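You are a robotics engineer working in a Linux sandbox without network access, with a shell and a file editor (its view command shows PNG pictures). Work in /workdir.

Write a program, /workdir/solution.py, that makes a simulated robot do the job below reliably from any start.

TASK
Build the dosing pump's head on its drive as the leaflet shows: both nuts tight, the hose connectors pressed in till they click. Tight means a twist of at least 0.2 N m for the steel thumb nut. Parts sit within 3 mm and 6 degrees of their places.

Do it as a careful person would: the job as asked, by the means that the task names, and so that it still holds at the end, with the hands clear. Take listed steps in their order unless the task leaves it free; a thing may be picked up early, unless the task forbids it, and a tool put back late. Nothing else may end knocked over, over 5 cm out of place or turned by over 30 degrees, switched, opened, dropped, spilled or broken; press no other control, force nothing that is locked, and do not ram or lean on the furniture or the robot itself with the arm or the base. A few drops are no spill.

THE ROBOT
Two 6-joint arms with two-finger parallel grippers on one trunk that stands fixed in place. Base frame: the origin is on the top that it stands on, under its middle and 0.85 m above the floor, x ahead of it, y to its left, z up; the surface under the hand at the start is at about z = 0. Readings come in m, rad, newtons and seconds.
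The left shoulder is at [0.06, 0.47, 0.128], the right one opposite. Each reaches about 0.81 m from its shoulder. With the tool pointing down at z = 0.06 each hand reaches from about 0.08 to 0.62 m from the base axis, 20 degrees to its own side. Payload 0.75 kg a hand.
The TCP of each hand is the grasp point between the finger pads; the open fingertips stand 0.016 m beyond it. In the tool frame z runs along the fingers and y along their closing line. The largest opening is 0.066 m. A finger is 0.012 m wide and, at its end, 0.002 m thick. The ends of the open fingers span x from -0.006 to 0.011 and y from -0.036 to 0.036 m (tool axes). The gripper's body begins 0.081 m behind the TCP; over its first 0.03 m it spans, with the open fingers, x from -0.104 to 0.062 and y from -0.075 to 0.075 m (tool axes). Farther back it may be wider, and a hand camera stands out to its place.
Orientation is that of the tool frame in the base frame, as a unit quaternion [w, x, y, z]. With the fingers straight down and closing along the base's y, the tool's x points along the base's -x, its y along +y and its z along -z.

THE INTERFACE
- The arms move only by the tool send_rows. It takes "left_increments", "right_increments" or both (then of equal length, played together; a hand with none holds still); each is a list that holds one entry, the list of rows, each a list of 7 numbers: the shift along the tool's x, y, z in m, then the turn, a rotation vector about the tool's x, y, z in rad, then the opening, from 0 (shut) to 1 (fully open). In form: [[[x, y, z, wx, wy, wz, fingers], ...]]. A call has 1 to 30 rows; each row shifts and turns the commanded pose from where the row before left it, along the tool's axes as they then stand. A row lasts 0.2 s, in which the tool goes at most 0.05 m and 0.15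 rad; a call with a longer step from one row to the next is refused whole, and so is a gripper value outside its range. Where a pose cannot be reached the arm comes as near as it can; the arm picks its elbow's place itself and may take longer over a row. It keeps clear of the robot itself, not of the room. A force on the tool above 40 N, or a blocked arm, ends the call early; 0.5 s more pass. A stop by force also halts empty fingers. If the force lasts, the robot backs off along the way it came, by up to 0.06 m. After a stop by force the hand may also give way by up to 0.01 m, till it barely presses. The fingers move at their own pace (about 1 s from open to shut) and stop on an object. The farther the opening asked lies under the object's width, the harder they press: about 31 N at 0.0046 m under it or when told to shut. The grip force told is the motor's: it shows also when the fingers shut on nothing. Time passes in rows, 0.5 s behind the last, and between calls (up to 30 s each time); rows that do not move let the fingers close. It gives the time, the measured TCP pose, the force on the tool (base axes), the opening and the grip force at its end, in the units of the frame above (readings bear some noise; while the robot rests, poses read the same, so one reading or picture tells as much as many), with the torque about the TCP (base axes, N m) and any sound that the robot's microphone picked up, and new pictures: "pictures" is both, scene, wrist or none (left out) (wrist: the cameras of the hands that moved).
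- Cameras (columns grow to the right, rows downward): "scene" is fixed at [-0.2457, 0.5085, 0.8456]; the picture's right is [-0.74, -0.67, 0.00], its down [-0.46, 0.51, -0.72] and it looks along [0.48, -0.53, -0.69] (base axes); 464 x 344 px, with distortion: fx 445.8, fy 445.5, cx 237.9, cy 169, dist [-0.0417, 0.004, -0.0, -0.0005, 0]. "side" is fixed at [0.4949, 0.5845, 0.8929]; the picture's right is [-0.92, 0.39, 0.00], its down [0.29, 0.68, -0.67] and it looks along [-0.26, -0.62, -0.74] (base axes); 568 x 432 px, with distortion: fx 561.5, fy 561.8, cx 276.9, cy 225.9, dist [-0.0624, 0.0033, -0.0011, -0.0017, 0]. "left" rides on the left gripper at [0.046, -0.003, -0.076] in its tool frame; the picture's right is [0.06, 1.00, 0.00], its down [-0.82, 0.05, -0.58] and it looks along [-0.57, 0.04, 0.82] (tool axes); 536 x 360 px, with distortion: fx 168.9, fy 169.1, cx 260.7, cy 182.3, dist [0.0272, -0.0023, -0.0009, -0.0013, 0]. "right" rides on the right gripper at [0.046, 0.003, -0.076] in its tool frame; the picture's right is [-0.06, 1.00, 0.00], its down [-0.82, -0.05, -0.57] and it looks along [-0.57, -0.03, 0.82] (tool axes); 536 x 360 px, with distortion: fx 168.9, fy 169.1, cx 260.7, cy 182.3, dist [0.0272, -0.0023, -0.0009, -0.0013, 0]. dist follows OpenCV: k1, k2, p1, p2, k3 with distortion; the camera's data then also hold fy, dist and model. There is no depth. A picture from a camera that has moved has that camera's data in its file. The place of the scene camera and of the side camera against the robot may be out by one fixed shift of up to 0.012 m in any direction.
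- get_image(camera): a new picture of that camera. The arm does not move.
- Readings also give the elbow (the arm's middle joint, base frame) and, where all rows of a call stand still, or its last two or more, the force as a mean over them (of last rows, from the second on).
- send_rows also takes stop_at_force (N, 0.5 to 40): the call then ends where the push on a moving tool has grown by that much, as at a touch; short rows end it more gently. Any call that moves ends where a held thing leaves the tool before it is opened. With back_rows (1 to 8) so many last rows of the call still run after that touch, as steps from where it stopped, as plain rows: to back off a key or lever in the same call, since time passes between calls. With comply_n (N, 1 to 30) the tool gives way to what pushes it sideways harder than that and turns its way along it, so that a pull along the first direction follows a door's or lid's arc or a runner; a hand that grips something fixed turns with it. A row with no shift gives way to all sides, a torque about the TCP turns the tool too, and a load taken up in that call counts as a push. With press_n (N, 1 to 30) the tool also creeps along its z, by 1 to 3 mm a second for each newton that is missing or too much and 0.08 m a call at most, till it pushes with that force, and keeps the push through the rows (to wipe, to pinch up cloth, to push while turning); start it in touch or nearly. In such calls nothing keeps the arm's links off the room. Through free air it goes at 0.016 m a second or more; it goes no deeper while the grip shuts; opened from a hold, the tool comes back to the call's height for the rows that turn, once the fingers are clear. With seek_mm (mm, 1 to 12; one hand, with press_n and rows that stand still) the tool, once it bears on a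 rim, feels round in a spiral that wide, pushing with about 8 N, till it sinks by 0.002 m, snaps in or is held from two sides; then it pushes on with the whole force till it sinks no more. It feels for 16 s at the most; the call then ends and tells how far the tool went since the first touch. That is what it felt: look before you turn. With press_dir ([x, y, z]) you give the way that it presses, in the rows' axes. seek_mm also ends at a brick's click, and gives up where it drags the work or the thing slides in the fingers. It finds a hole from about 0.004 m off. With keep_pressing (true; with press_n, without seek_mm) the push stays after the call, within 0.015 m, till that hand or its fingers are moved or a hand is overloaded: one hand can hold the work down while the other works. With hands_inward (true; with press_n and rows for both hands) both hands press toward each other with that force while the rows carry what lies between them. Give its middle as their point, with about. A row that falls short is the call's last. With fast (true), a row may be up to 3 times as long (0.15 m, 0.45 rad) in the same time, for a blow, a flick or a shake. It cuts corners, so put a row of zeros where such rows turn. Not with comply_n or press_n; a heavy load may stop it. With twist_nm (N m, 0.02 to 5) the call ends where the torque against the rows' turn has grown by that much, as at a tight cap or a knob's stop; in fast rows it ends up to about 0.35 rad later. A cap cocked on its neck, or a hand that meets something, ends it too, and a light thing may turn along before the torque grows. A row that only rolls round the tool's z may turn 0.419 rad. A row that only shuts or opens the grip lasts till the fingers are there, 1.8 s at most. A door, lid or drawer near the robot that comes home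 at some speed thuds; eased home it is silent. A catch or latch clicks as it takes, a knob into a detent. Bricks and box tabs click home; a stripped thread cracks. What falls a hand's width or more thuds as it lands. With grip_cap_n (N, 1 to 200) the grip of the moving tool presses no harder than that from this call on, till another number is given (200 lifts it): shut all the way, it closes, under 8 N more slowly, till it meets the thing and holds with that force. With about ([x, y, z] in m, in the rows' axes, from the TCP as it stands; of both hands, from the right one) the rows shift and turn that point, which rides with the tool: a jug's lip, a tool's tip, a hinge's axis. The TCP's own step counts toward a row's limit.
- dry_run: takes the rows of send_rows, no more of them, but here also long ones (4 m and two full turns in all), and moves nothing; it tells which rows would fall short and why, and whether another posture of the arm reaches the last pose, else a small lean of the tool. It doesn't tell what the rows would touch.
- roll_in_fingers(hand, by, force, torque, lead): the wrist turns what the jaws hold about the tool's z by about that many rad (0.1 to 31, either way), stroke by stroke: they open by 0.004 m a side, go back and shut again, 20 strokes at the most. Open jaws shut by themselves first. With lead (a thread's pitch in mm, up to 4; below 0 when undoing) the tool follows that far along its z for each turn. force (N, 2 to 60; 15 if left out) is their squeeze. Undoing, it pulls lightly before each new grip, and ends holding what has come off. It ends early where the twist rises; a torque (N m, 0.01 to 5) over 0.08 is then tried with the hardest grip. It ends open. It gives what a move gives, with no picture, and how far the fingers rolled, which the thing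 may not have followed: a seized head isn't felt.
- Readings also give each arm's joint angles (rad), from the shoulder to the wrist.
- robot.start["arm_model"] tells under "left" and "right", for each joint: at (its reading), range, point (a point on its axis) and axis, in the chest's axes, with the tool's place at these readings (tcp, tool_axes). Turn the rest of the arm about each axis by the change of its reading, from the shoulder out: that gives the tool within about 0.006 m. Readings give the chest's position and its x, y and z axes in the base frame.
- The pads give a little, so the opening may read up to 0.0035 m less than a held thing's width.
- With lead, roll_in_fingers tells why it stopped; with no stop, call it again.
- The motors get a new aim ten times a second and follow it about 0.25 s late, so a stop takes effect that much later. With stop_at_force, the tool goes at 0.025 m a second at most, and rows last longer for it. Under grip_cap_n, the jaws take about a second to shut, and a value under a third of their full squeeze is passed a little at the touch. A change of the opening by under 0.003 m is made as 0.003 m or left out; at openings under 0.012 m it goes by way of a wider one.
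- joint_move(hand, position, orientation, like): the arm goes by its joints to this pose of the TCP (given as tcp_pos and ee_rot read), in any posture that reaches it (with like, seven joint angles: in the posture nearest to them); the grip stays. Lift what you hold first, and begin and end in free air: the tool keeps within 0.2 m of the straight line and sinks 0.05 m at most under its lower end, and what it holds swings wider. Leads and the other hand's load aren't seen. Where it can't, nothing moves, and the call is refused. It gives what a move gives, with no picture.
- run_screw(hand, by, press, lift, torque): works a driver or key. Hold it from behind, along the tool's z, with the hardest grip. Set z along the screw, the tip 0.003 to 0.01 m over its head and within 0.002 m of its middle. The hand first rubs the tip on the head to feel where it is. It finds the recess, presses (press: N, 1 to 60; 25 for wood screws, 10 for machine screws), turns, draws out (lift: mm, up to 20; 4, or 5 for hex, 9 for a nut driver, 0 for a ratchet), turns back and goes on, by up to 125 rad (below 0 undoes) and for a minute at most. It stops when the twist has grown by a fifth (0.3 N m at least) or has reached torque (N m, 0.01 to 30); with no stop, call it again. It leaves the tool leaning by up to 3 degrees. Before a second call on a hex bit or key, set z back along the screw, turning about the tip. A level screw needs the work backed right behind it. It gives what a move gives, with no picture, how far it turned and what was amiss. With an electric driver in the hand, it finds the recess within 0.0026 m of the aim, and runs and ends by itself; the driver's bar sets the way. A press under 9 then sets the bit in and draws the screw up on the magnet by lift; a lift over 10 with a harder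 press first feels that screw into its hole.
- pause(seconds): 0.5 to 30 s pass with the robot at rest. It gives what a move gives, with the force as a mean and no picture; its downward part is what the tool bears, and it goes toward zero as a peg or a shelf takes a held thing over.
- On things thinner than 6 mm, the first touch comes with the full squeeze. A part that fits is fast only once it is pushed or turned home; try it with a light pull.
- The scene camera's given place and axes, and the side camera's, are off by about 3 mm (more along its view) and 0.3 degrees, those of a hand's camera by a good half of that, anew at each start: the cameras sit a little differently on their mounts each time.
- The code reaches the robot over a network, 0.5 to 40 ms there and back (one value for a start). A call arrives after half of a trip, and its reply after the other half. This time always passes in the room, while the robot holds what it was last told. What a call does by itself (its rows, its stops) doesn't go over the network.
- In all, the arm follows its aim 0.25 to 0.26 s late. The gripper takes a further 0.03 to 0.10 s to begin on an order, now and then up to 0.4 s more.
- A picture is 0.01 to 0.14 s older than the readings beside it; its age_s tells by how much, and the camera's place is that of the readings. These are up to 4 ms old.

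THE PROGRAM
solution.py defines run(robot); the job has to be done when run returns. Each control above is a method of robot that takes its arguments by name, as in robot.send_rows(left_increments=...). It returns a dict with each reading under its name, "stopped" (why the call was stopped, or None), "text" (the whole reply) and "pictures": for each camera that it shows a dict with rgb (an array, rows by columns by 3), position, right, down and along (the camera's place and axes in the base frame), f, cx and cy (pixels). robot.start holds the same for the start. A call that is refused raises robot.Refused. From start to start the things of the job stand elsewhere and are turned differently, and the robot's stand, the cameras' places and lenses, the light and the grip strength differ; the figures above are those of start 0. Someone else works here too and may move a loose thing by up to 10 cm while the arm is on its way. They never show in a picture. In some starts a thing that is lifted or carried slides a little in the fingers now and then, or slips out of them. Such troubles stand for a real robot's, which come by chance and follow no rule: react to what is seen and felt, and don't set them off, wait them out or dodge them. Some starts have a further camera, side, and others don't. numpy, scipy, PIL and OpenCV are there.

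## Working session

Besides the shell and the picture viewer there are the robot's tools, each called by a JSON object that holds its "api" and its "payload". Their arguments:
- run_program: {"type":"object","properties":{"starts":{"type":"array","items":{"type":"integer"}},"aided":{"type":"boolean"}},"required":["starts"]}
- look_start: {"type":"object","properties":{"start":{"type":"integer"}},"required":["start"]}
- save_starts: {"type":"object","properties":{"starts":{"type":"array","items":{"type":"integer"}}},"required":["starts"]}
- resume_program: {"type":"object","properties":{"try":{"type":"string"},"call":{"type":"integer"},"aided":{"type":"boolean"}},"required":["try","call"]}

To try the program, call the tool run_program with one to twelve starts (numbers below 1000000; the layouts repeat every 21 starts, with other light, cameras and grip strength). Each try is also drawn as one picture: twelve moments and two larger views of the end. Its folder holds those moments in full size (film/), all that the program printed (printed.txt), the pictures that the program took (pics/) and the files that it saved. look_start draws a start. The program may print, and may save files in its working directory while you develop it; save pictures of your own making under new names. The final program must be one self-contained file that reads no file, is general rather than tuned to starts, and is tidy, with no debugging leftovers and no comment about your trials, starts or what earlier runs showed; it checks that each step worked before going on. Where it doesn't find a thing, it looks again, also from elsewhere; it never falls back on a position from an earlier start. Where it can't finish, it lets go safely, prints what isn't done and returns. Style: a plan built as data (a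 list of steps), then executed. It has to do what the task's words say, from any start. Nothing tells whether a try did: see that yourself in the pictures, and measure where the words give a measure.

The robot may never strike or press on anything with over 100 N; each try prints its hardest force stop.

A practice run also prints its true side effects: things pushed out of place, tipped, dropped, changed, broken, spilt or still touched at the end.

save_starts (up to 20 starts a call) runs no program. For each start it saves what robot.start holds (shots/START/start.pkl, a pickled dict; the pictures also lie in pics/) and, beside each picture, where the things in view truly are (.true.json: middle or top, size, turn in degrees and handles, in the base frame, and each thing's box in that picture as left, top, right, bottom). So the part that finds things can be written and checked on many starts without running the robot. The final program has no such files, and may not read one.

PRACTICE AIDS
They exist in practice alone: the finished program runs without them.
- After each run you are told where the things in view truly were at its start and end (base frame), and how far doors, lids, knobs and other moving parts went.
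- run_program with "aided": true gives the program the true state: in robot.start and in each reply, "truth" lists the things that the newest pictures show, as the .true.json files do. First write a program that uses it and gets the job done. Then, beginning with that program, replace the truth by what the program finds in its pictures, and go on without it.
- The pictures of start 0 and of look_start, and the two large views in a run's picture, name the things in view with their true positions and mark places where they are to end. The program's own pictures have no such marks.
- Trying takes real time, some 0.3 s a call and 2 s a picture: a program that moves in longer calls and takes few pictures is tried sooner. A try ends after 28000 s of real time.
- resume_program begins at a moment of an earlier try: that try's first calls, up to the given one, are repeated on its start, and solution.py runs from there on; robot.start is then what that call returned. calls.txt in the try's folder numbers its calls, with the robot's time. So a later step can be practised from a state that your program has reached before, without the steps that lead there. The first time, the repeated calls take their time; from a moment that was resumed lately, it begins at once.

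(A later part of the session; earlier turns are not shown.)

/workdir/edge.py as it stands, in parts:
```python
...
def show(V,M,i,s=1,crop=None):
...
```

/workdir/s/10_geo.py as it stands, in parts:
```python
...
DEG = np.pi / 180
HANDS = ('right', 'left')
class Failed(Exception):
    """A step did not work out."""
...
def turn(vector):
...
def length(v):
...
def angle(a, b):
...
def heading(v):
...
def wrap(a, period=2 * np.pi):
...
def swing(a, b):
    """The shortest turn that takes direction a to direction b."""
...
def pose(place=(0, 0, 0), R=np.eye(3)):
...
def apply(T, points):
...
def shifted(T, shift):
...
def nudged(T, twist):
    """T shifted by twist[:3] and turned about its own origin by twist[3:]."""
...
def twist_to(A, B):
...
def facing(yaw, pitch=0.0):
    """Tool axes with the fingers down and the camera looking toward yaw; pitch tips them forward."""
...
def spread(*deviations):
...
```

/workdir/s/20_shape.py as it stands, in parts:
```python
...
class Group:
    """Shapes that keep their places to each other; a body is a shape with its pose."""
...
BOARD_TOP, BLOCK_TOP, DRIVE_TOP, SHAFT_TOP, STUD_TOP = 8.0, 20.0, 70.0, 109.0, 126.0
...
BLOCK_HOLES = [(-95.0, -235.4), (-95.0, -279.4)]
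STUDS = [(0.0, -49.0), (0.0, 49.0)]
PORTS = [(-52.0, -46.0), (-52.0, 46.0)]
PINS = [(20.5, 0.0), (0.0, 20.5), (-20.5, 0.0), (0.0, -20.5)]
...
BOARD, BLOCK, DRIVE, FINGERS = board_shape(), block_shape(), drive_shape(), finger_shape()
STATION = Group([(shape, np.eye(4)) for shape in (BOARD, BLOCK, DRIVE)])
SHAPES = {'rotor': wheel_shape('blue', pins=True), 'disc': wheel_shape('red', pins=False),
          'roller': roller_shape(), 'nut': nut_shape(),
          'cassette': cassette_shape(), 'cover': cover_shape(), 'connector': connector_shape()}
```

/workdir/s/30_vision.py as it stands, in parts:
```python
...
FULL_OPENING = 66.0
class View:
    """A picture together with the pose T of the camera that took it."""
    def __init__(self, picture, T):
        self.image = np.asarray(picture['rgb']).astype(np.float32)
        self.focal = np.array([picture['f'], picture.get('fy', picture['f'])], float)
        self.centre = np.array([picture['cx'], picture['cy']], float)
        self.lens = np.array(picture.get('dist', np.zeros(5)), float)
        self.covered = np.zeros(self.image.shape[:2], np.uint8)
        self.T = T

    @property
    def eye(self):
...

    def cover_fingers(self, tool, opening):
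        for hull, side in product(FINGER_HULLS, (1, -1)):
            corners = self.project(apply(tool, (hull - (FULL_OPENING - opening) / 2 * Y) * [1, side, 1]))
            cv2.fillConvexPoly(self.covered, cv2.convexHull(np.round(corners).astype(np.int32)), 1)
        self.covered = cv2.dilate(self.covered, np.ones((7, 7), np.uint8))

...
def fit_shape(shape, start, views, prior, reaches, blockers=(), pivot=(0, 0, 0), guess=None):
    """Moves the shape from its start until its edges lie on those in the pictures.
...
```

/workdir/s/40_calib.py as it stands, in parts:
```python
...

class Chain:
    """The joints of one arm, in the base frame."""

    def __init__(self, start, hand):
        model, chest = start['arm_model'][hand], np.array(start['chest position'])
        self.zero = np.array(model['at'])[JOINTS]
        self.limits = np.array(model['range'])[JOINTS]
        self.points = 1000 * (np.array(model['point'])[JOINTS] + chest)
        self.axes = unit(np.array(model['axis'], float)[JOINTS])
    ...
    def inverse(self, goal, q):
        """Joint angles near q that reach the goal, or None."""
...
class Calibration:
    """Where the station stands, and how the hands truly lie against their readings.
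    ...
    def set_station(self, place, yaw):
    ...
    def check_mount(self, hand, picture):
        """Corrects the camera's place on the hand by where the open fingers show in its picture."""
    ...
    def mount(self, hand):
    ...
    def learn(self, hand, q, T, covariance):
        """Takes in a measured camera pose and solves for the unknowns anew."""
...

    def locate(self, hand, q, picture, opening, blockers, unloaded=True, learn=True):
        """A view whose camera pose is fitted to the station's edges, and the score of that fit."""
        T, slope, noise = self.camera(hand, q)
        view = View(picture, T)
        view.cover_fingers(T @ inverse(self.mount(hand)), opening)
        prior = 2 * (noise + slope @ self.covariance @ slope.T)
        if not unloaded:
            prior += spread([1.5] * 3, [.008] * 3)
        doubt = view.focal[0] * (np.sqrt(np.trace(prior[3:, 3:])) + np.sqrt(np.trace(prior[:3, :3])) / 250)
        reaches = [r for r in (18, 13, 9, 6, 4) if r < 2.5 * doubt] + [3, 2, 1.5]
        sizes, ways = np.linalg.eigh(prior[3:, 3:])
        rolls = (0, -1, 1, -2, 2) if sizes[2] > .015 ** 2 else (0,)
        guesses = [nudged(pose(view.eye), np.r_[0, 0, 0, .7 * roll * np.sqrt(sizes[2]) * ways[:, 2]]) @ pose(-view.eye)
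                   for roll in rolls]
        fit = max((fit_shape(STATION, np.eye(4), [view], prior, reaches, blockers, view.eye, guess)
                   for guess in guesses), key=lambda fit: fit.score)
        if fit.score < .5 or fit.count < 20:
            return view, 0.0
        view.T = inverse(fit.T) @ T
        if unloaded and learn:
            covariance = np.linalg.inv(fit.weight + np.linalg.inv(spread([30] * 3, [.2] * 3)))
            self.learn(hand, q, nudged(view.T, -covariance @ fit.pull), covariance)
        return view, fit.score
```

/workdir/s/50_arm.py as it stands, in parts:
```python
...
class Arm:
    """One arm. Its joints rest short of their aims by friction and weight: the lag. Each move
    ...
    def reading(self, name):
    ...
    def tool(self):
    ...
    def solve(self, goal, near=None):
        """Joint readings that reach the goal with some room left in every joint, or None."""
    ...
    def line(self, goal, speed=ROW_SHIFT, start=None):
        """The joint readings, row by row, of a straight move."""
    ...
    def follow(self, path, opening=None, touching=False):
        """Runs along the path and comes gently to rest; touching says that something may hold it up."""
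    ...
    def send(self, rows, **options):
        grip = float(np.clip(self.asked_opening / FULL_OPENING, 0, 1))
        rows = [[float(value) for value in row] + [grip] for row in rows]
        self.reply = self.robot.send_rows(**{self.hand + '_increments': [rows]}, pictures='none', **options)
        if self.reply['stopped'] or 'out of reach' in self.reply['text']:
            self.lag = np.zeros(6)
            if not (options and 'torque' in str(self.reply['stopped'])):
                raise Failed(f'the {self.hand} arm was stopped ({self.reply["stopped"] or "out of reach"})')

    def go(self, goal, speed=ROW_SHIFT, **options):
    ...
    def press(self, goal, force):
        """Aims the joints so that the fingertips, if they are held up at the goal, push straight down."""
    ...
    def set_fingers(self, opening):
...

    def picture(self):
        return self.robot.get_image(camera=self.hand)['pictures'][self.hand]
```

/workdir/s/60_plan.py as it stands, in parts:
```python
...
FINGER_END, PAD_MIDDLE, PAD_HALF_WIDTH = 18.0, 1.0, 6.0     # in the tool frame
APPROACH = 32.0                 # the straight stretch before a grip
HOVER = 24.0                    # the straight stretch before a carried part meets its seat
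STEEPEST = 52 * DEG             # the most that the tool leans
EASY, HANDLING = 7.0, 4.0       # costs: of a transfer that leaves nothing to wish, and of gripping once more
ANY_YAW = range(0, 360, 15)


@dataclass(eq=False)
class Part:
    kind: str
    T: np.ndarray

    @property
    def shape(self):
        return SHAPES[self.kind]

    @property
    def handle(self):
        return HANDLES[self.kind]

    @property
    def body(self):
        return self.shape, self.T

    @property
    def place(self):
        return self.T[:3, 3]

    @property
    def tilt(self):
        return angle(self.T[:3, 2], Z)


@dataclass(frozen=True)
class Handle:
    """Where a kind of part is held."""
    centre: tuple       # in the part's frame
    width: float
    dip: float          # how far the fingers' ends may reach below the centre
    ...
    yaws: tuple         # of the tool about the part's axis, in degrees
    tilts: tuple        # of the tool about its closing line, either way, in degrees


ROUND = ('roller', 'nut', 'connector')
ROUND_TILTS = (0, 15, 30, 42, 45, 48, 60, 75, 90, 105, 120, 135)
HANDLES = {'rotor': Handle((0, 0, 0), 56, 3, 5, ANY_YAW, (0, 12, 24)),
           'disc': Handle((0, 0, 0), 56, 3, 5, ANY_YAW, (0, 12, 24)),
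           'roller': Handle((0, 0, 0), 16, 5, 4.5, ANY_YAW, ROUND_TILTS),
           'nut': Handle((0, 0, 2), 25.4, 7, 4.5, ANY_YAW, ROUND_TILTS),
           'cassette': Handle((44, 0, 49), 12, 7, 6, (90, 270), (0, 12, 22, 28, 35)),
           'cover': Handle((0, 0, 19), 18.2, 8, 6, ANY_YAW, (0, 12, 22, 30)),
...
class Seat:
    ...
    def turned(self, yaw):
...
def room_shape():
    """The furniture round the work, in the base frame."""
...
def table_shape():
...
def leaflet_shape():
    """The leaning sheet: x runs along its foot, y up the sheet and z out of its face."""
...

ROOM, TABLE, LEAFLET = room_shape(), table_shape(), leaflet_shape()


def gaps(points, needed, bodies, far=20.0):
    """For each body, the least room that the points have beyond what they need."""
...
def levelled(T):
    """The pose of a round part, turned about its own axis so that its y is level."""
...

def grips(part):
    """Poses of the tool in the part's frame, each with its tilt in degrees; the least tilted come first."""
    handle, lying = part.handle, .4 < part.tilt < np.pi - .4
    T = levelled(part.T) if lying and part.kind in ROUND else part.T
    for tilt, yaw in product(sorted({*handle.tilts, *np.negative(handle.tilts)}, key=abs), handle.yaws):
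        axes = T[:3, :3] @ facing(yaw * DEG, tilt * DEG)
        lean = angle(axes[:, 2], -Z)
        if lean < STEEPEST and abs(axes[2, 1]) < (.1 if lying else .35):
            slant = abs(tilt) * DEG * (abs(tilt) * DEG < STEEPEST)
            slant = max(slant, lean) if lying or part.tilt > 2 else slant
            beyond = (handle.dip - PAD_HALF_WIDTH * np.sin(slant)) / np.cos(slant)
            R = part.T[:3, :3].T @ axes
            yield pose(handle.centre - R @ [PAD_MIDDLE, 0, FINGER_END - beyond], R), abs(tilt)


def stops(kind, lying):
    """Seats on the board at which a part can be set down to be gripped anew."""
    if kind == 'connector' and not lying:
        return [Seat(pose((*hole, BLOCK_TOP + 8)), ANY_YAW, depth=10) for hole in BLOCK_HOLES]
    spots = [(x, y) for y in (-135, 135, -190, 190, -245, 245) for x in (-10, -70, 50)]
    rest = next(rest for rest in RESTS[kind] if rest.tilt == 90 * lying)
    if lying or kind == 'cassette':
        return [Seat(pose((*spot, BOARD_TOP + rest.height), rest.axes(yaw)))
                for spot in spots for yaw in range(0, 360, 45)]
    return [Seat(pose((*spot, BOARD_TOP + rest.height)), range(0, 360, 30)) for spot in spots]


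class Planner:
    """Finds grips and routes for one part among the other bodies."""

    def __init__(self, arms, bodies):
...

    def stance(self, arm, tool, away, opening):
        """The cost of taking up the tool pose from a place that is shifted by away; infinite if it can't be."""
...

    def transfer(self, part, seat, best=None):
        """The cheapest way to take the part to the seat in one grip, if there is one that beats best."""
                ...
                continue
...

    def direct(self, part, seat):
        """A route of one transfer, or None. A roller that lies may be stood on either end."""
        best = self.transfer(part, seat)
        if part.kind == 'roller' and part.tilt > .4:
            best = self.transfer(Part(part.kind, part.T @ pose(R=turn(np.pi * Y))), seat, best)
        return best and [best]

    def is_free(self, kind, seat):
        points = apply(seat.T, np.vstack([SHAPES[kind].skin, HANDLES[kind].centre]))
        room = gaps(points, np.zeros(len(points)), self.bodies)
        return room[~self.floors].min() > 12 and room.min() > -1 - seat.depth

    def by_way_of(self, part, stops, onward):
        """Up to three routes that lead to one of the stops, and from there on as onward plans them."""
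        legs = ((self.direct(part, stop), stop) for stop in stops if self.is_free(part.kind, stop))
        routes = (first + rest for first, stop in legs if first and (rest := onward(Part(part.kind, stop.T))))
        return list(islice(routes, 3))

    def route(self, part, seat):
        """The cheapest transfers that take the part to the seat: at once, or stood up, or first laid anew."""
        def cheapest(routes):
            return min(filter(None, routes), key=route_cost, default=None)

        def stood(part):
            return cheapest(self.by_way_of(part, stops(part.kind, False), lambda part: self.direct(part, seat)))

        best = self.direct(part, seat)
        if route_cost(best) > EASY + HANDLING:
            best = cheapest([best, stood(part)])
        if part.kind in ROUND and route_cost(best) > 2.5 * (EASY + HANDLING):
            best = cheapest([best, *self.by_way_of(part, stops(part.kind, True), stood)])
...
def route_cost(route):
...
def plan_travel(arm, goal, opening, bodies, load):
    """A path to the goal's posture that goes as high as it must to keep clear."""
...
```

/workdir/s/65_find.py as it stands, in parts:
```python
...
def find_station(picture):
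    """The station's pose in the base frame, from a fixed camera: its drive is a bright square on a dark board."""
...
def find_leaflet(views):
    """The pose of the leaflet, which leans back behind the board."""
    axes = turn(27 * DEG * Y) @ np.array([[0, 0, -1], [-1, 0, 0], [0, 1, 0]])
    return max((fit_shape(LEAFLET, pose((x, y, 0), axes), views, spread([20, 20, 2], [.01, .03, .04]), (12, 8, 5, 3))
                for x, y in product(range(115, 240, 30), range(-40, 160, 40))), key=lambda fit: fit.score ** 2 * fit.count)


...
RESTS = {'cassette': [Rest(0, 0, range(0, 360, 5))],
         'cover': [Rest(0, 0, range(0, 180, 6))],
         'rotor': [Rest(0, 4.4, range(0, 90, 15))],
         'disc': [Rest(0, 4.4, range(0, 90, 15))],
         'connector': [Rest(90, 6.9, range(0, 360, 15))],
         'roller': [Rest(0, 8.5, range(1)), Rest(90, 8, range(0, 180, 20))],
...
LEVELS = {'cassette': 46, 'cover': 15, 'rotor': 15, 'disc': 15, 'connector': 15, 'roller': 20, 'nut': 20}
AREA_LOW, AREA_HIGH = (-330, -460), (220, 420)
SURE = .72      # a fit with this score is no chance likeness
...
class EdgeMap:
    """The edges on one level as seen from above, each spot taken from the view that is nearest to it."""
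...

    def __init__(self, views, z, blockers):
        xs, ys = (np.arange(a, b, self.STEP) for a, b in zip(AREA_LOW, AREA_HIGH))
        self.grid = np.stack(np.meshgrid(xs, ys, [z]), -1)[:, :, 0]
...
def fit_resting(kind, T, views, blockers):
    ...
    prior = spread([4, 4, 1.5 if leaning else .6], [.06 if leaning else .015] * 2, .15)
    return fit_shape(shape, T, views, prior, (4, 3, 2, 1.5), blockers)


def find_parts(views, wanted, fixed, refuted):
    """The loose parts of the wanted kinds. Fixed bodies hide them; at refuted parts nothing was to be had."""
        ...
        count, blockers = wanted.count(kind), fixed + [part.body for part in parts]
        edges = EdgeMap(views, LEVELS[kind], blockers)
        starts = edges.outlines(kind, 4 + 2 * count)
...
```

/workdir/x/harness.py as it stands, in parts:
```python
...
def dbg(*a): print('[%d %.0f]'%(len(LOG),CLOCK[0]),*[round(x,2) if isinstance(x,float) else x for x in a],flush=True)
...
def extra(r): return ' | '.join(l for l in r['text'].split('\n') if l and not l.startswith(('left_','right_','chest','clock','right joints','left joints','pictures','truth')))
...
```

```bash
cd /workdir; python3 - <<'E'
s=open('s/60_plan.py').read()
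def rep(a,b,count=1):
    global s
    assert s.count(a)>=1,a
    s=s.replace(a,b) if count==0 else s.replace(a,b,count)
rep("ROUND_TILTS = (0, 15, 30, 42, 45, 48, 60, 75, 90, 105, 120, 135)","ROUND_TILTS = (0, 15, 30, 42, 45, 48, 60, 75, 90, 105, 120, 132, 135, 138)")
a=s.index("@dataclass(eq=False)\nclass Seat"); b=s.index("@cache")
s=s[:a]+'''@dataclass(eq=False)
class Seat:
    """A place to which a part can be taken."""
    poses: list             # in which the part may sit there
    depth: float = 0.0      # how far above the seat the part begins to engage
    drop: float = 0.0       # how far above the seat it is let go, to slide down by itself
    lean: float = STEEPEST  # the most that the tool may lean there
    holder: object = None   # the shape against which the part is lined up


def turned_poses(kind, T, yaws):
    """T turned about the upright by each of the yaws; a roller may also stand on its other end."""
    ends = (np.eye(4), OTHER_END) if kind == 'roller' else (np.eye(4),)
    return [nudged(T, np.r_[0, 0, 0, yaw * DEG * Z]) @ end for end in ends for yaw in yaws]


@dataclass
class Transfer:
    """A way to carry a part to a seat in one grip."""
    arm: Arm
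    grip: np.ndarray        # the tool's pose in the part's frame
    seat: Seat
    goal: np.ndarray        # the part's pose on the seat
    cost: float


'''+s[b:]
rep("ANY_YAW = range(0, 360, 15)\n","ANY_YAW = range(0, 360, 15)\nOTHER_END = pose(R=turn(np.pi * Y))\n")
a=s.index("def grips(part)"); b=s.index("class Planner")
s=s[:a]+'''def grips(part):
    """Poses of the tool in the part's frame, each with the slant at which the fingers meet what it rests on."""
    handle, lying = part.handle, .4 < part.tilt < np.pi - .4
    T, found = levelled(part.T) if lying and part.kind in ROUND else part.T, []
    for tilt, yaw in product({*handle.tilts, *np.negative(handle.tilts)}, handle.yaws):
        axes = T[:3, :3] @ facing(yaw * DEG, tilt * DEG)
        lean, standing = angle(axes[:, 2], -Z), abs(wrap(tilt * DEG, np.pi))
        if lean < STEEPEST and abs(axes[2, 1]) < (.1 if lying else .35):
            slant = max(standing * (standing < STEEPEST), lean * lying)
            beyond = (handle.dip - PAD_HALF_WIDTH * np.sin(slant)) / np.cos(slant)
            R = part.T[:3, :3].T @ axes
            found.append((pose(handle.centre - R @ [PAD_MIDDLE, 0, FINGER_END - beyond], R), slant))
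    return sorted(found, key=lambda grip: grip[1])


def stops(kind, lying):
    """Seats on the board at which a part can be set down to be gripped anew."""
    if kind == 'connector' and not lying:
        return [Seat(turned_poses(kind, pose((*hole, BLOCK_TOP + 8)), ANY_YAW), depth=10, holder=BLOCK)
                for hole in BLOCK_HOLES]
    rest = next(rest for rest in RESTS[kind] if rest.tilt == 90 * lying)
    spots = [pose((x, y, BOARD_TOP + rest.height), rest.axes(0))
             for y in (-135, 135, -190, 190, -245, 245) for x in (-10, -70, 50)]
    if lying or kind == 'cassette':
        return [Seat(turned_poses(kind, spot, [yaw])) for spot in spots for yaw in range(0, 360, 45)]
    return [Seat(turned_poses(kind, spot, range(0, 360, 30))) for spot in spots]


'''+s[b:]
a=s.index("    def transfer(self"); b=s.index("    def route(self")
s=s[:a]+'''    def direct(self, part, seat):
        """The cheapest route of one transfer, or None."""
        best, bound, opening = None, np.inf, part.handle.opening
        for (grip, slant), arm in product(grips(part), self.arms):
            cost, pick = slant / (15 * DEG), part.T @ grip
            goals = [goal for goal in seat.poses if -(goal @ grip)[2, 2] > np.cos(seat.lean)]
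            if not goals or cost + 1 >= bound:
                continue
            cost += self.stance(arm, pick, -APPROACH * pick[:3, 2], opening)
            for goal in goals:
                put = shifted(goal, seat.drop * Z) @ grip
                total = cost + .2 * angle(pick[:3, 0], put[:3, 0])
                if total < bound:
                    total += self.stance(arm, put, (seat.depth - seat.drop + HOVER) * Z, opening)
                    if total < bound + 1:
                        best, bound = Transfer(arm, grip, seat, goal, total), total - 1
        return best and [best]

    def is_free(self, kind, seat):
        points = apply(seat.poses[0], np.vstack([SHAPES[kind].skin, HANDLES[kind].centre]))
        room = gaps(points, np.zeros(len(points)), self.bodies)
        return room[~self.floors].min() > 12 and room.min() > -1 - seat.depth

    def by_way_of(self, part, seats, onward):
        """Up to three routes that lead to one of the seats, and from there on as onward plans them."""
        firsts = (self.direct(part, seat) for seat in seats if self.is_free(part.kind, seat))
        routes = (first + rest for first in firsts if first and (rest := onward(Part(part.kind, first[0].goal))))
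        return list(islice(routes, 3))

'''+s[b:]
rep('''    tilts: tuple        # of the tool about its closing line, either way, in degrees
''','''    tilts: tuple        # of the tool about its closing line, either way, in degrees

    @property
    def opening(self):
        return self.width + 2 * self.play
''')
open('s/60_plan.py','w').write(s)

s=open('s/65_find.py').read()
rep("def __init__(self, views, z, blockers):","def __init__(self, views, z, area, blockers):")
rep("zip(AREA_LOW, AREA_HIGH))","zip(*area))")
rep("AREA_LOW, AREA_HIGH = (-330, -460), (220, 420)","WORK_AREA = (-330, -460), (220, 420)")
rep("def find_parts(views, wanted, fixed, refuted):","def find_parts(views, wanted, area, fixed, refuted):")
rep("EdgeMap(views, LEVELS[kind], blockers)","EdgeMap(views, LEVELS[kind], area, blockers)")
rep('''    return fit_shape(shape, T, views, prior, (4, 3, 2, 1.5), blockers)
''','''    distance = min([length(view.eye - T[:3, 3]) for view in views], default=1)
    return fit_shape(shape, T, views, prior, [r for r in (9, 6) if r * distance < 1200] + [4, 3, 2, 1.5], blockers)
''')
rep('''    axes = turn(27 * DEG * Y) @ np.array([[0, 0, -1], [-1, 0, 0], [0, 1, 0]])
    return max((fit_shape(LEAFLET, pose((x, y, 0), axes), views, spread([20, 20, 2], [.01, .03, .04]), (12, 8, 5, 3))
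                for x, y in product(range(115, 240, 30), range(-40, 160, 40))), key=lambda fit: fit.score ** 2 * fit.count)
''','''    fits = [fit_shape(LEAFLET, pose((x, y, 0), LEANING_BACK), views, spread([20, 20, 2], [.01, .03, .04]), (12, 8, 5, 3))
            for x, y in product(range(115, 240, 30), range(-40, 160, 40))]
    return max(fits, key=lambda fit: fit.score ** 2 * fit.count)
''')
open('s/65_find.py','w').write(s)

s=open('s/60_plan.py').read()
rep("ROOM, TABLE, LEAFLET = room_shape(), table_shape(), leaflet_shape()\n","ROOM, TABLE, LEAFLET = room_shape(), table_shape(), leaflet_shape()\nLEANING_BACK = turn(27 * DEG * Y) @ np.array([[0, 0, -1], [-1, 0, 0], [0, 1, 0]])\n")
open('s/60_plan.py','w').write(s)

s=open('s/30_vision.py').read()
rep("        self.T = T\n","        self.T, self.tool, self.located = T, None, False\n")
open('s/30_vision.py','w').write(s)

s=open('s/40_calib.py').read()
a=s.index("    def locate(")
s=s[:a]+'''    def locate(self, shot, landmarks, blockers, loaded, learn):
        """The view of a shot, with its camera's pose fitted to the edges of the landmarks if they show."""
        T, slope, noise = self.camera(shot.hand, shot.q)
        view = View(shot.picture, T)
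        view.tool = T @ inverse(self.mount(shot.hand))
        view.cover_fingers(view.tool, shot.opening)
        prior = 2 * (noise + slope @ self.covariance @ slope.T) + loaded * spread([1.5] * 3, [.008] * 3)
        doubt = view.focal[0] * (np.sqrt(np.trace(prior[3:, 3:])) + np.sqrt(np.trace(prior[:3, :3])) / 250)
        reaches = [r for r in (18, 13, 9, 6, 4) if r < 2.5 * doubt] + [3, 2, 1.5]
        sizes, ways = np.linalg.eigh(prior[3:, 3:])
        rolls = (0, -1, 1, -2, 2) if sizes[2] > .015 ** 2 else (0,)
        guesses = [nudged(pose(view.eye), np.r_[0, 0, 0, .7 * roll * np.sqrt(sizes[2]) * ways[:, 2]]) @ pose(-view.eye)
                   for roll in rolls]
        fit = max((fit_shape(landmarks, np.eye(4), [view], prior, reaches, blockers, view.eye, guess)
                   for guess in guesses), key=lambda fit: fit.score)
        view.score = fit.score  #D
        if fit.score > .5 and fit.count >= 20:
            view.anchor(fit.T)
            if learn:
                covariance = np.linalg.inv(fit.weight + np.linalg.inv(spread([30] * 3, [.2] * 3)))
                self.learn(shot.hand, shot.q, nudged(view.T, -covariance @ fit.pull), covariance)
        return view
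'''
rep('''class Chain:''','''@dataclass
class Shot:
    """A picture from a hand's camera, with the readings that go with it."""
    hand: str
    picture: dict
    q: np.ndarray
    opening: float


class Chain:''')
open('s/40_calib.py','w').write(s)

s=open('s/30_vision.py').read()
rep('''    def cover_fingers(''','''    def anchor(self, T):
        """Corrects the poses of camera and tool so that what seemed to have the pose T lies at the origin."""
        self.T, self.tool, self.located = inverse(T) @ self.T, inverse(T) @ self.tool, True

    def cover_fingers(''')
open('s/30_vision.py','w').write(s)

s=open('s/50_arm.py').read()
rep('''    def picture(self):
        return self.robot.get_image(camera=self.hand)['pictures'][self.hand]
''','''    def shoot(self):
        return Shot(self.hand, self.robot.get_image(camera=self.hand)['pictures'][self.hand], self.q, self.opening)
''')
rep('''        self.reply = self.robot.send_rows(**{self.hand + '_increments': [rows]}, pictures='none', **options)
''','''        try:
            self.reply = self.robot.send_rows(**{self.hand + '_increments': [rows]}, pictures='none', **options)
        except self.robot.Refused as refusal:
            raise Failed(f'a move of the {self.hand} arm was refused ({refusal})') from refusal
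''')
open('s/50_arm.py','w').write(s)
E
cat > s/70_job.py <<'E'


# ---------------------------------------------------------------------------------- the plan

@dataclass(frozen=True)
class Step:
    name: str
    action: str             # 'fit', 'tighten' or 'press'
    kind: str
    place: tuple            # of the part's origin when the step is done
    yaws: tuple = ANY_YAW   # that the part may have there, in degrees
    depth: float = 0.0      # as for a seat
    drop: float = 0.0
    lean: float = STEEPEST
    on_rotor: bool = False  # whether the place turns with the rotor


QUARTERS = (0, 90, 180, 270)
PLAN = [
    Step('rotor on the shaft', 'fit', 'rotor', (0, 0, 75.4), QUARTERS, depth=38, on_rotor=True),
    *(Step(f'roller {n} on its pin', 'fit', 'roller', (*pin, 88.3), depth=25.2, drop=14, lean=32 * DEG, on_rotor=True)
      for n, pin in enumerate(PINS, 1)),
    Step('disc on the pins', 'fit', 'disc', (0, 0, 101.2), QUARTERS, depth=12.2, on_rotor=True),
    Step('cassette on the studs', 'fit', 'cassette', (0, 0, DRIVE_TOP), (0,), depth=56),
    Step('cover on the studs', 'fit', 'cover', (0, 0, 109), (0, 180), depth=17),
    *(step for n, stud in enumerate(STUDS, 1) for step in (
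        Step(f'nut {n} on its stud', 'fit', 'nut', (*stud, 129.3), depth=4.7, lean=17 * DEG),
        Step(f'nut {n} tight', 'tighten', 'nut', (*stud, 122.7)))),
    *(Step(f'connector {n} pressed in', 'press', 'connector', (*port, 117), depth=10, lean=8 * DEG)
      for n, port in enumerate(PORTS, 1)),
]

# Where each hand looks over the table from: x, y and the tool's pitch in degrees.
SURVEY = {'left': [(20, 195, 0), (105, 215, 0), (-80, 195, 0), (-165, 230, -20)],
          'right': [(20, -175, 0), (-90, -25, 0), (90, -15, 0), (110, -160, 0), (90, -300, 0), (-30, -320, 0),
                    (-90, -200, 0), (-175, -220, -25)]}
PARKED = {'left': pose((330, 440, 270), facing(0)), 'right': pose((330, -440, 270), facing(0))}     # base frame

# Where a part is aimed beside the seat's middle, tap by tap, until it goes in.
AIMS = [(0, 0), (0, 0), (.6, 0), (-.6, 0), (0, .6), (0, -.6), (0, 0), (.8, .8), (-.8, -.8), (.8, -.8), (-.8, .8), (0, 0)]
# How a part may have slid in the fingers: along the tool's x and z, and turned about its y.
SLIPS = [(0, 0, 0), (0, 4, 0), (0, 8, 0), (4, 2, 0), (-4, 2, 0), (0, 1, .25), (0, 1, -.25)]
SEEN = .45          # a part whose fit scores this much is taken to be there
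TIGHT = .3          # the twist in N m to which a nut is tightened
STROKE = 2.85       # how far the wrist rolls either way
SETBACKS = 12       # how often steps may fail before the job is given up


@dataclass
class Load:
    """A part in the fingers."""
    arm: Arm
    part: Part
    hold: np.ndarray        # the part's pose in the tool frame
    source: np.ndarray      # the tool's pose when it was gripped


class Job:
    def __init__(self, robot):
        self.robot = robot
        self.calibration = Calibration(robot.start)
        self.arms = {hand: Arm(robot, hand, self.calibration) for hand in HANDS}
        self.leaflet = pose((140, 50, 0), LEANING_BACK)     # until it has been seen
        self.loose, self.refuted, self.done = [], [], []
        self.rotor_yaw, self.load, self.surveys = 0.0, None, 0

    # What is where

    @property
    def to_do(self):
        return [step for step in PLAN if step not in self.done]

    def home(self, step):
        return pose(R=turn(self.rotor_yaw * step.on_rotor * Z)) @ pose(step.place)

    def mounted(self, on_rotor=(False, True)):
        last = {(step.kind, step.place[:2]): step for step in self.done if step.on_rotor in on_rotor}
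        return [(SHAPES[step.kind], self.home(step)) for step in last.values()]

    def seat(self, step):
        holder = self.mounted([True]) if step.on_rotor else []
        holder = Group(holder or [(DRIVE, np.eye(4))] + self.mounted())
        return Seat(turned_poses(step.kind, self.home(step), step.yaws), step.depth, step.drop, step.lean, holder)

    def bodies(self, but=None):
        room = [(ROOM, self.calibration.base), (TABLE, np.eye(4)), (LEAFLET, self.leaflet)]
        return room + self.blockers(but)

    def blockers(self, but=None):
        return STATION.bodies + self.mounted() + [part.body for part in self.loose if part is not but]

    # Seeing

    def locate(self, shot, learn=True):
        landmarks = Group(STATION.bodies + self.mounted())
        blockers = [part.body for part in self.loose]
        return self.calibration.locate(shot, landmarks, blockers, bool(self.load), learn and not self.load)

    def look(self, arm, holder=None):
        """A view from the hand's camera; with a holder, places in it count from where that really is."""
        if self.load:
            self.load.part.T = arm.tool @ self.load.hold
        view = self.locate(arm.shoot())
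        if holder:
            fit = fit_shape(holder, np.eye(4), [view], spread([1.5, 1.5, .3], [.002, .002, .03]), (4, 2.5, 1.5),
                            self.blockers(), (-95, -257, BLOCK_TOP) if holder is BLOCK else DRIVE_TOP * Z)
            view.note = f'holder {fit.score:.2f}/{fit.count} {fit.T[:3, 3].round(1)} {heading(fit.T[:3, 0]) / DEG:.1f}'  #D
            if fit.score > SEEN and fit.count > 20:
                view.anchor(fit.T)
        return view

    def set_up(self):
        """Finds the station, and each camera's true place on its hand."""
        for camera in ('scene', 'side', 'scene'):
            if camera in self.robot.start['pictures']:
                fit = find_station(self.robot.get_image(camera=camera)['pictures'][camera])
                if fit.score > SEEN:
                    break
        else:
            raise Failed('the drive is nowhere to be seen')
        self.calibration.set_station(fit.T[:3, 3], heading(fit.T[:3, 0]))
        self.unchecked = [hand for hand in HANDS
                          if not self.calibration.check_mount(hand, self.robot.start['pictures'][hand])]
        dbg('station', fit.score, fit.T[:3, 3], self.unchecked)  #D

    def survey(self):
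        """Looks over the whole table, each time from other angles, and finds the parts that are still needed."""
        shots, yaw = [], (0, .3, -.3)[self.surveys % 3]
        self.surveys += 1
        for hand, places in SURVEY.items():
            arm = self.arms[hand]
            for x, y, pitch in places:
                goal = pose((x, y, 200), facing(yaw, pitch * DEG))
                if arm.solve(goal) is not None:
                    self.travel(arm, goal, FULL_OPENING)
                    shots.append(arm.shoot())
                    if hand in self.unchecked and self.calibration.check_mount(hand, shots[-1].picture):
                        self.unchecked.remove(hand)
                    self.locate(shots[-1])
        views = [self.locate(shot, learn=False) for shot in shots]
        dbg('survey', *[view.score for view in views], self.unchecked)  #D
        views = [view for view in views if view.located]
        leaflet = find_leaflet(views[::2])
        dbg('leaflet', leaflet.score, leaflet.count, leaflet.T[:3, 3])  #D
        if leaflet.score > SEEN:
            self.leaflet = leaflet.T
        self.loose = []
        step = self.to_do[0]
        if step.action != 'tighten' and (part := self.on_seat(step.kind, self.seat(step), views)):
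            if self.is_home(part, step):
                self.done.append(step)
            else:
                self.loose.append(part)
        wanted = [step.kind for step in self.to_do if step.action != 'tighten'][len(self.loose):]
        self.loose += find_parts(views, wanted, WORK_AREA, self.blockers() + [(LEAFLET, self.leaflet)], self.refuted)
        truth(self)  #D

    def on_seat(self, kind, seat, views):
        """The part that sits on the seat, whether all the way down or not; or None."""
        views = sorted(views, key=lambda view: length(view.eye - seat.poses[0][:3, 3]))[:3]
        fits = [fit_shape(SHAPES[kind], shifted(seat.poses[0], z * Z), views, spread([.8, .8, 3], [.02, .02, .05]),
                          (4, 2.5, 1.5), self.blockers()) for z in np.arange(0, seat.depth + 1, 5)]
        fit = max(fits, key=lambda fit: fit.score)
        dbg('on seat', kind, *[f'{f.score:.2f}/{f.count}@{f.T[2, 3]:.1f}' for f in fits], fit.T[:3, 3], angle(fit.T[:3, 2], Z) / DEG)  #D
        if fit.score > SEEN and length((fit.T - seat.poses[0])[:2, 3]) < 2.5:
            return Part(kind, fit.T)

    def is_home(self, part, step):
        return part.place[2] - step.place[2] < 2.2 and part.tilt < 5 * DEG

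    def follow_rotor(self, view):
        """The rotor has some play on its shaft: notes how it is turned."""
        fit = fit_shape(Group(self.mounted([True])), np.eye(4), [view], spread([.5, .5, .3], [.002, .002, .05]),
                        (4, 2.5, 1.5), self.blockers(), DRIVE_TOP * Z)
        if fit.score > SEEN:
            self.rotor_yaw += heading(fit.T[:3, 0])
        dbg('rotor', fit.score, fit.count, self.rotor_yaw / DEG)  #D

    def refit(self, part, view, play):
        """Fits a loose part anew, trying both its ends if it lies; tells whether it was seen."""
        starts = [part.T] + [part.T @ OTHER_END] * (part.kind in ('nut', 'connector') and part.tilt > 1 and play > 2)
        tilt = .04 if part.tilt > .05 else .015
        fit = max((fit_shape(part.shape, T, [view], spread([play, play, .6], [tilt, tilt, play / 30]),
                             [r for r in (10, 6) if r < 3 * play] + [4, 2.5, 1.5], self.blockers(part))
                   for T in starts), key=lambda fit: fit.score)
        dbg('   refit', view.score, f'{fit.score:.2f}/{fit.count}', twist_to(part.T, fit.T)[:3], twist_to(part.T, fit.T)[3:] / DEG)  #D
        if fit.score > SEEN:
            part.T = fit.T
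        return fit.score > SEEN

    def see_load(self, holder=None):
        """Finds where the held part is now; it may have slid in the fingers."""
        arm, part = self.load.arm, self.load.part
        if arm.opening < part.handle.width - 4:
            raise Failed(f'the {part.kind} slipped out of the fingers')
        view = self.look(arm, holder)
        axes, centre = np.kron(np.eye(2), view.tool[:3, :3]), np.array(part.handle.centre, float)
        start, blockers = view.tool @ self.load.hold, self.blockers(part)

        def fit_within(prior, x=0, z=0, pitch=0):
            guess = nudged(start @ pose(centre), axes @ [x, 0, z, 0, pitch, 0]) @ pose(-centre)
            return fit_shape(part.shape, start, [view], axes @ prior @ axes.T, (5, 3, 2, 1.5), blockers, centre, guess)

        fit = fit_within(spread([1.2, .5, .8], [.03, .05, .04]))
        slid = max((fit_within(spread([5, .7, 6], [.05, .3, .06]), *slip) for slip in SLIPS), key=lambda fit: fit.score)
        e = twist_to(self.load.hold, inverse(view.tool) @ fit.T); e2 = twist_to(self.load.hold, inverse(view.tool) @ slid.T)  #D
        dbg('   load', view.score, getattr(view, 'note', ''), f'fit {fit.score:.2f}/{fit.count}', e[:3], e[3:] / DEG, f'slid {slid.score:.2f}', e2[:3], round(e2[4] / DEG), 'at', fit.T[:3, 3], true_of(self, part, fit.T))  #D
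        if slid.score > max(fit.score + .08, SEEN):
            fit, self.load.hold = slid, inverse(view.tool) @ slid.T
        if fit.score < .3:
            raise Failed(f'the {part.kind} does not lie in the fingers as it should')
        part.T = fit.T

    # Moving

    def travel(self, arm, goal, opening=None, then=None):
        """Takes the tool to the goal through free air, with the other arm out of the way."""
        self.park(*(other for other in self.arms.values() if other is not arm))
        self._travel(arm, goal, opening, then)

    def _travel(self, arm, goal, opening=None, then=None):
        q = arm.solve(goal, margin=.2)
        if q is None:
            raise Failed('a pose is out of reach')
        held = self.load.part if self.load and self.load.arm is arm else None
        load = apply(self.load.hold, held.shape.skin) if held else np.zeros((0, 3))
        path = plan_travel(arm, q, max(arm.opening, opening or 0), self.bodies(held), load)
        arm.follow(path + ([] if then is None else arm.line(then, 15, q)), opening)

    def park(self, *arms):
        for arm in arms:
            goal = self.calibration.base @ PARKED[arm.hand]
            if length((goal - arm.tool)[:3, 3]) > 40:
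                self._travel(arm, goal)

    def tool_for(self, goal):
        """The pose of the tool that gives the held part the goal pose; a round part may stay turned as it is."""
        part = self.load.part
        if part.kind in ROUND:
            goal = pose(goal[:3, 3], swing(part.T[:3, 2], goal[:3, 2]) @ part.T[:3, :3])
        return goal @ inverse(part.T) @ self.load.arm.tool

    def take(self, part, transfer):
        """Grips the part and lifts it. Returns False, with empty fingers, if it turns out to lie otherwise."""
        arm, handle, expected = transfer.arm, part.handle, part.T
        grip = part.T @ transfer.grip
        self.travel(arm, shifted(grip, -APPROACH * grip[:3, 2]), handle.opening)
        view = self.look(arm)
        if not self.refit(part, view, 4):
            self.search_near(part, view)
            return False
        if part.kind in ROUND:
            part.T = pose(part.place, swing(expected[:3, 2], part.T[:3, 2]) @ expected[:3, :3])
        change = twist_to(expected, part.T)
        if length(change[:3]) > 8 or length(change[3:]) > 15 * DEG:
            return False
        for correction in range(4):
            arm.go(nudged(arm.tool, twist_to(view.tool, part.T @ transfer.grip)), 15)
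            view, expected = self.look(arm), part.T
            if not self.refit(part, view, 1) and correction == 0:
                dbg('   not seen at the grip')  #D
            miss = twist_to(view.tool, part.T @ transfer.grip)
            dbg('   grip miss', miss[:3], miss[3:] / DEG, 'vis-read', twist_to(arm.tool, view.tool)[:3], true_of(self, part, part.T))  #D
            if length(miss[:3]) < 1.6:
                break
        arm.set_fingers(0)
        dbg('   gripped', arm.opening, arm.reading('grasp_force'))  #D
        if abs(arm.opening + 1 - handle.width) > 2.5:
            arm.set_fingers(handle.opening)
            self.refuted.append(part)
            raise Failed(f'the fingers did not close on the {part.kind}')
        hold = inverse(view.tool) @ part.T
        hold[1, 3] -= apply(hold, np.array(handle.centre, float))[1]        # the fingers centre what they grip
        self.load = Load(arm, part, hold, arm.tool)
        above_drive = abs(part.place[:2]).max() < 70 and part.place[2] > 60
        arm.go(shifted(arm.tool, (max(STUD_TOP + 12 - part.place[2], 30) if above_drive else 30) * Z), 15)
        self.see_load()
        return True

    def search_near(self, part, view):
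        """Looks round the place where the part was expected."""
        self.refuted.append(Part(part.kind, part.T))
        area = part.place[:2] - 110, part.place[:2] + 110
        fixed = self.blockers(part) + [(LEAFLET, self.leaflet)]
        found = find_parts([view], [part.kind], area, fixed, [], least=.6)
        if not found:
            raise Failed(f'the {part.kind} is not where it was')
        part.T = found[0].T

    def line_up(self, goal, holder):
        """Brings the held part to the goal pose in free air."""
        for _ in range(3):
            self.load.arm.go(self.tool_for(goal), 10)
            self.see_load(holder)
            miss = twist_to(self.load.arm.tool, self.tool_for(goal))
            if length((goal - self.load.part.T)[:2, 3]) < .8 and length(miss[3:]) < 1.5 * DEG:
                break

    def lower(self, goal, holder, speed):
        """Lets the held part down toward the goal, and tells how far above it the part stays."""
        self.load.arm.go(self.tool_for(goal), speed, touching=True)
        self.see_load(holder)
        return self.load.part.place[2] - goal[2, 3]

    def enter(self, transfer):
        """Carries the held part over its seat and taps until it goes in."""
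        seat, goal = transfer.seat, transfer.goal
        over = shifted(goal, (seat.depth + HOVER) * Z) @ transfer.grip
        self.travel(transfer.arm, over, then=shifted(over, (12 - HOVER) * Z))
        self.see_load(seat.holder)
        for aim in AIMS:
            mouth = shifted(goal, (*aim, seat.depth))
            self.line_up(shifted(mouth, 4 * Z), seat.holder)
            if not seat.depth:
                return
            sunk = 7 - self.lower(shifted(mouth, -7 * Z), seat.holder, 4)
            dbg('   tap', aim, 'sunk', sunk, 'off', (self.load.part.T - goal)[:2, 3], transfer.arm.reading('force'))  #D
            if sunk > min(3, seat.depth / 2) and length((self.load.part.T - goal)[:2, 3]) < 2.5:
                return
            transfer.arm.go(shifted(transfer.arm.tool, 9 * Z), 10)
            self.see_load(seat.holder)
        raise Failed(f'the {self.load.part.kind} does not go onto its seat')

    def let_down(self, transfer):
        """Lets the held part down the rest of its way."""
        seat = transfer.seat
        for beyond in (0, 2, 5, 8):
            if self.lower(shifted(transfer.goal, (seat.drop - beyond) * Z), seat.holder, 10) - beyond < 1.5:
                return
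        raise Failed(f'the {self.load.part.kind} sticks on its way down')

    def press_home(self, transfer):
        """Presses the held connector down, harder and harder, until it clicks."""
        arm, part, correction = transfer.arm, self.load.part, np.zeros(3)
        for force in (6, 12, 17, 21, 24, 27, 30, 33):
            arm.press(self.tool_for(pose(np.r_[transfer.goal[:2, 3], part.place[2]] + correction)), force)
            heard = arm.reply['text']
            self.see_load(transfer.seat.holder)
            dbg('   press', force, extra(arm.reply), arm.reading('force'))  #D
            correction[:2] -= .6 * (part.T - transfer.goal)[:2, 3]
            if 'snap' in heard or 'click' in heard:
                return
        if part.place[2] > transfer.goal[2, 3] + 1:
            raise Failed('the connector does not click')

    def let_go(self):
        """Takes the push off the held part, opens the fingers and draws them up."""
        arm, part = self.load.arm, self.load.part
        arm.press(arm.tool, 0)
        arm.set_fingers(part.handle.opening)
        self.load = None
        arm.go(shifted(arm.tool, 40 * Z), 15)

    # The steps

    def fit(self, step):
        """Takes a part of the step's kind to its seat, by way of stops if one grip won't do."""
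        for _ in range(8):
            seat = self.seat(step)
            part, route = self.choose(step.kind, seat)
            transfer = route[0]
            dbg('== route', step.name, part.place, [(t.arm.hand, round(t.cost, 1), t.goal[:3, 3].round().tolist(), round(angle((t.goal @ t.grip)[:3, 2], -Z) / DEG)) for t in route])  #D
            if not self.take(part, transfer):
                continue
            self.enter(transfer)
            if transfer.seat is seat and step.action == 'press':
                self.press_home(transfer)
            else:
                self.let_down(transfer)
            self.let_go()
            view = self.look(transfer.arm, transfer.seat.holder)
            if transfer.seat is seat:
                self.loose.remove(part)
                found = self.on_seat(step.kind, seat, [view])
                if not (found and self.is_home(found, step)):
                    raise Failed(f'the {step.kind} does not sit in its place')
                return
            part.T = pose(np.r_[part.place[:2], transfer.goal[2, 3]], swing(part.T[:3, 2], transfer.goal[:3, 2]) @ part.T[:3, :3])
            self.refit(part, view, 2)
        raise Failed(f'the {step.kind} could not be brought to its seat')

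    def choose(self, kind, seat):
        """The loose part of this kind that is easiest to bring to the seat, with its route."""
        best = None, None
        for part in sorted((part for part in self.loose if part.kind == kind), key=lambda part: abs(np.sin(part.tilt))):
            route = Planner(self.arms.values(), self.bodies(part)).route(part, seat)
            if route_cost(route) < route_cost(best[1]):
                best = part, route
            if route_cost(route) < EASY + HANDLING:
                break
        if not best[0]:
            raise Failed(f'no {kind} was found that a hand can bring to its seat')
        return best

    def tighten(self, step):
        """Screws a nut down stroke by stroke, until it takes the full twist."""
        arm, holder = self.arms['right'], self.seat(step).holder
        over = pose((*step.place[:2], step.place[2] + 14.8), facing(0))
        start = arm.rolled(over, -STROKE)
        self.travel(arm, shifted(start, APPROACH * Z), HANDLES['nut'].opening, then=shifted(start, 12 * Z))
        for stroke in range(12):
            view = self.look(arm, holder)
            for _ in range(3):
                arm.go(nudged(arm.tool, twist_to(view.tool, start)), 10)
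                view = self.look(arm, holder)
                dbg('   centre', view.score, view.note, (view.tool - start)[:3, 3])  #D
                if length((view.tool - start)[:3, 3]) < 1.6:
                    break
            arm.set_fingers(0)
            if abs(arm.opening + 1 - HANDLES['nut'].width) > 2.5:
                self.done.pop()
                arm.set_fingers(HANDLES['nut'].opening)
                raise Failed('the nut is not on its stud')
            arm.roll(STROKE - arm.spin, .4, twist_nm=.17)
            dbg('   stroke', stroke, arm.spin, arm.opening, arm.reading('wrist_torque'), arm.reading('force'), extra(arm.reply))  #D
            twist = self.wring(arm) if arm.reply['stopped'] else 0
            arm.roll(0, .4)
            arm.set_fingers(HANDLES['nut'].opening)
            if twist >= TIGHT:
                arm.go(shifted(arm.tool, 40 * Z), 15)
                found = self.on_seat('nut', self.seat(step), [self.look(arm, holder)])
                return
            arm.roll(-STROKE - arm.spin, .4)
        raise Failed('the nut does not get tight')

    def wring(self, arm):
        """Turns the gripped nut on in small steps, and tells the twist that it holds against them."""
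        twists = [0.0]
        while min(twists[-2:]) < TIGHT and len(twists) < 16 and arm.spin < STROKE:
            arm.roll(.085, .04)
            twists.append(-np.array(arm.reading('wrist_torque')) @ arm.tool[:3, 2])
        dbg('   wring', *twists, arm.spin, arm.lag[5])  #D
        return min(twists[-2:])

    def recover(self):
        """After a setback: puts back what is held and draws the hands up."""
        for arm in self.arms.values():
            if self.load and self.load.arm is arm and arm.opening > 4:
                arm.go(shifted(arm.tool, 60 * Z), 15)
                self.travel(arm, shifted(self.load.source, APPROACH * Z), then=shifted(self.load.source, 2 * Z))
                self.let_go()
            elif arm.tool[2, 3] < 190:
                arm.set_fingers(max(arm.opening, 20))
                arm.go(shifted(arm.tool, 45 * Z), 15)
        self.load = None

    def work(self):
        self.set_up()
        setbacks, surveyed = 0, False
        while self.to_do:
            try:
                if not surveyed:
                    self.survey()
                    surveyed = True
                    continue
                step = self.to_do[0]
                (self.tighten if step.action == 'tighten' else self.fit)(step)
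                self.done.append(step)
                if step.on_rotor:
                    self.follow_rotor(self.look(self.last))
                print('done:', step.name)
                checkpoint(self)  #D
            except Failed as setback:
                print('setback:', setback)
                setbacks, surveyed = setbacks + 1, False
                self.recover()
                if setbacks > SETBACKS:
                    raise


def run(robot):
    job = Job(robot)
    try:
        job.work()
    except Failed as reason:
        print('given up:', reason)
    for step in job.to_do:
        print('not done:', step.name)
    job.park(*job.arms.values())
E
```

```text
(no output)
```

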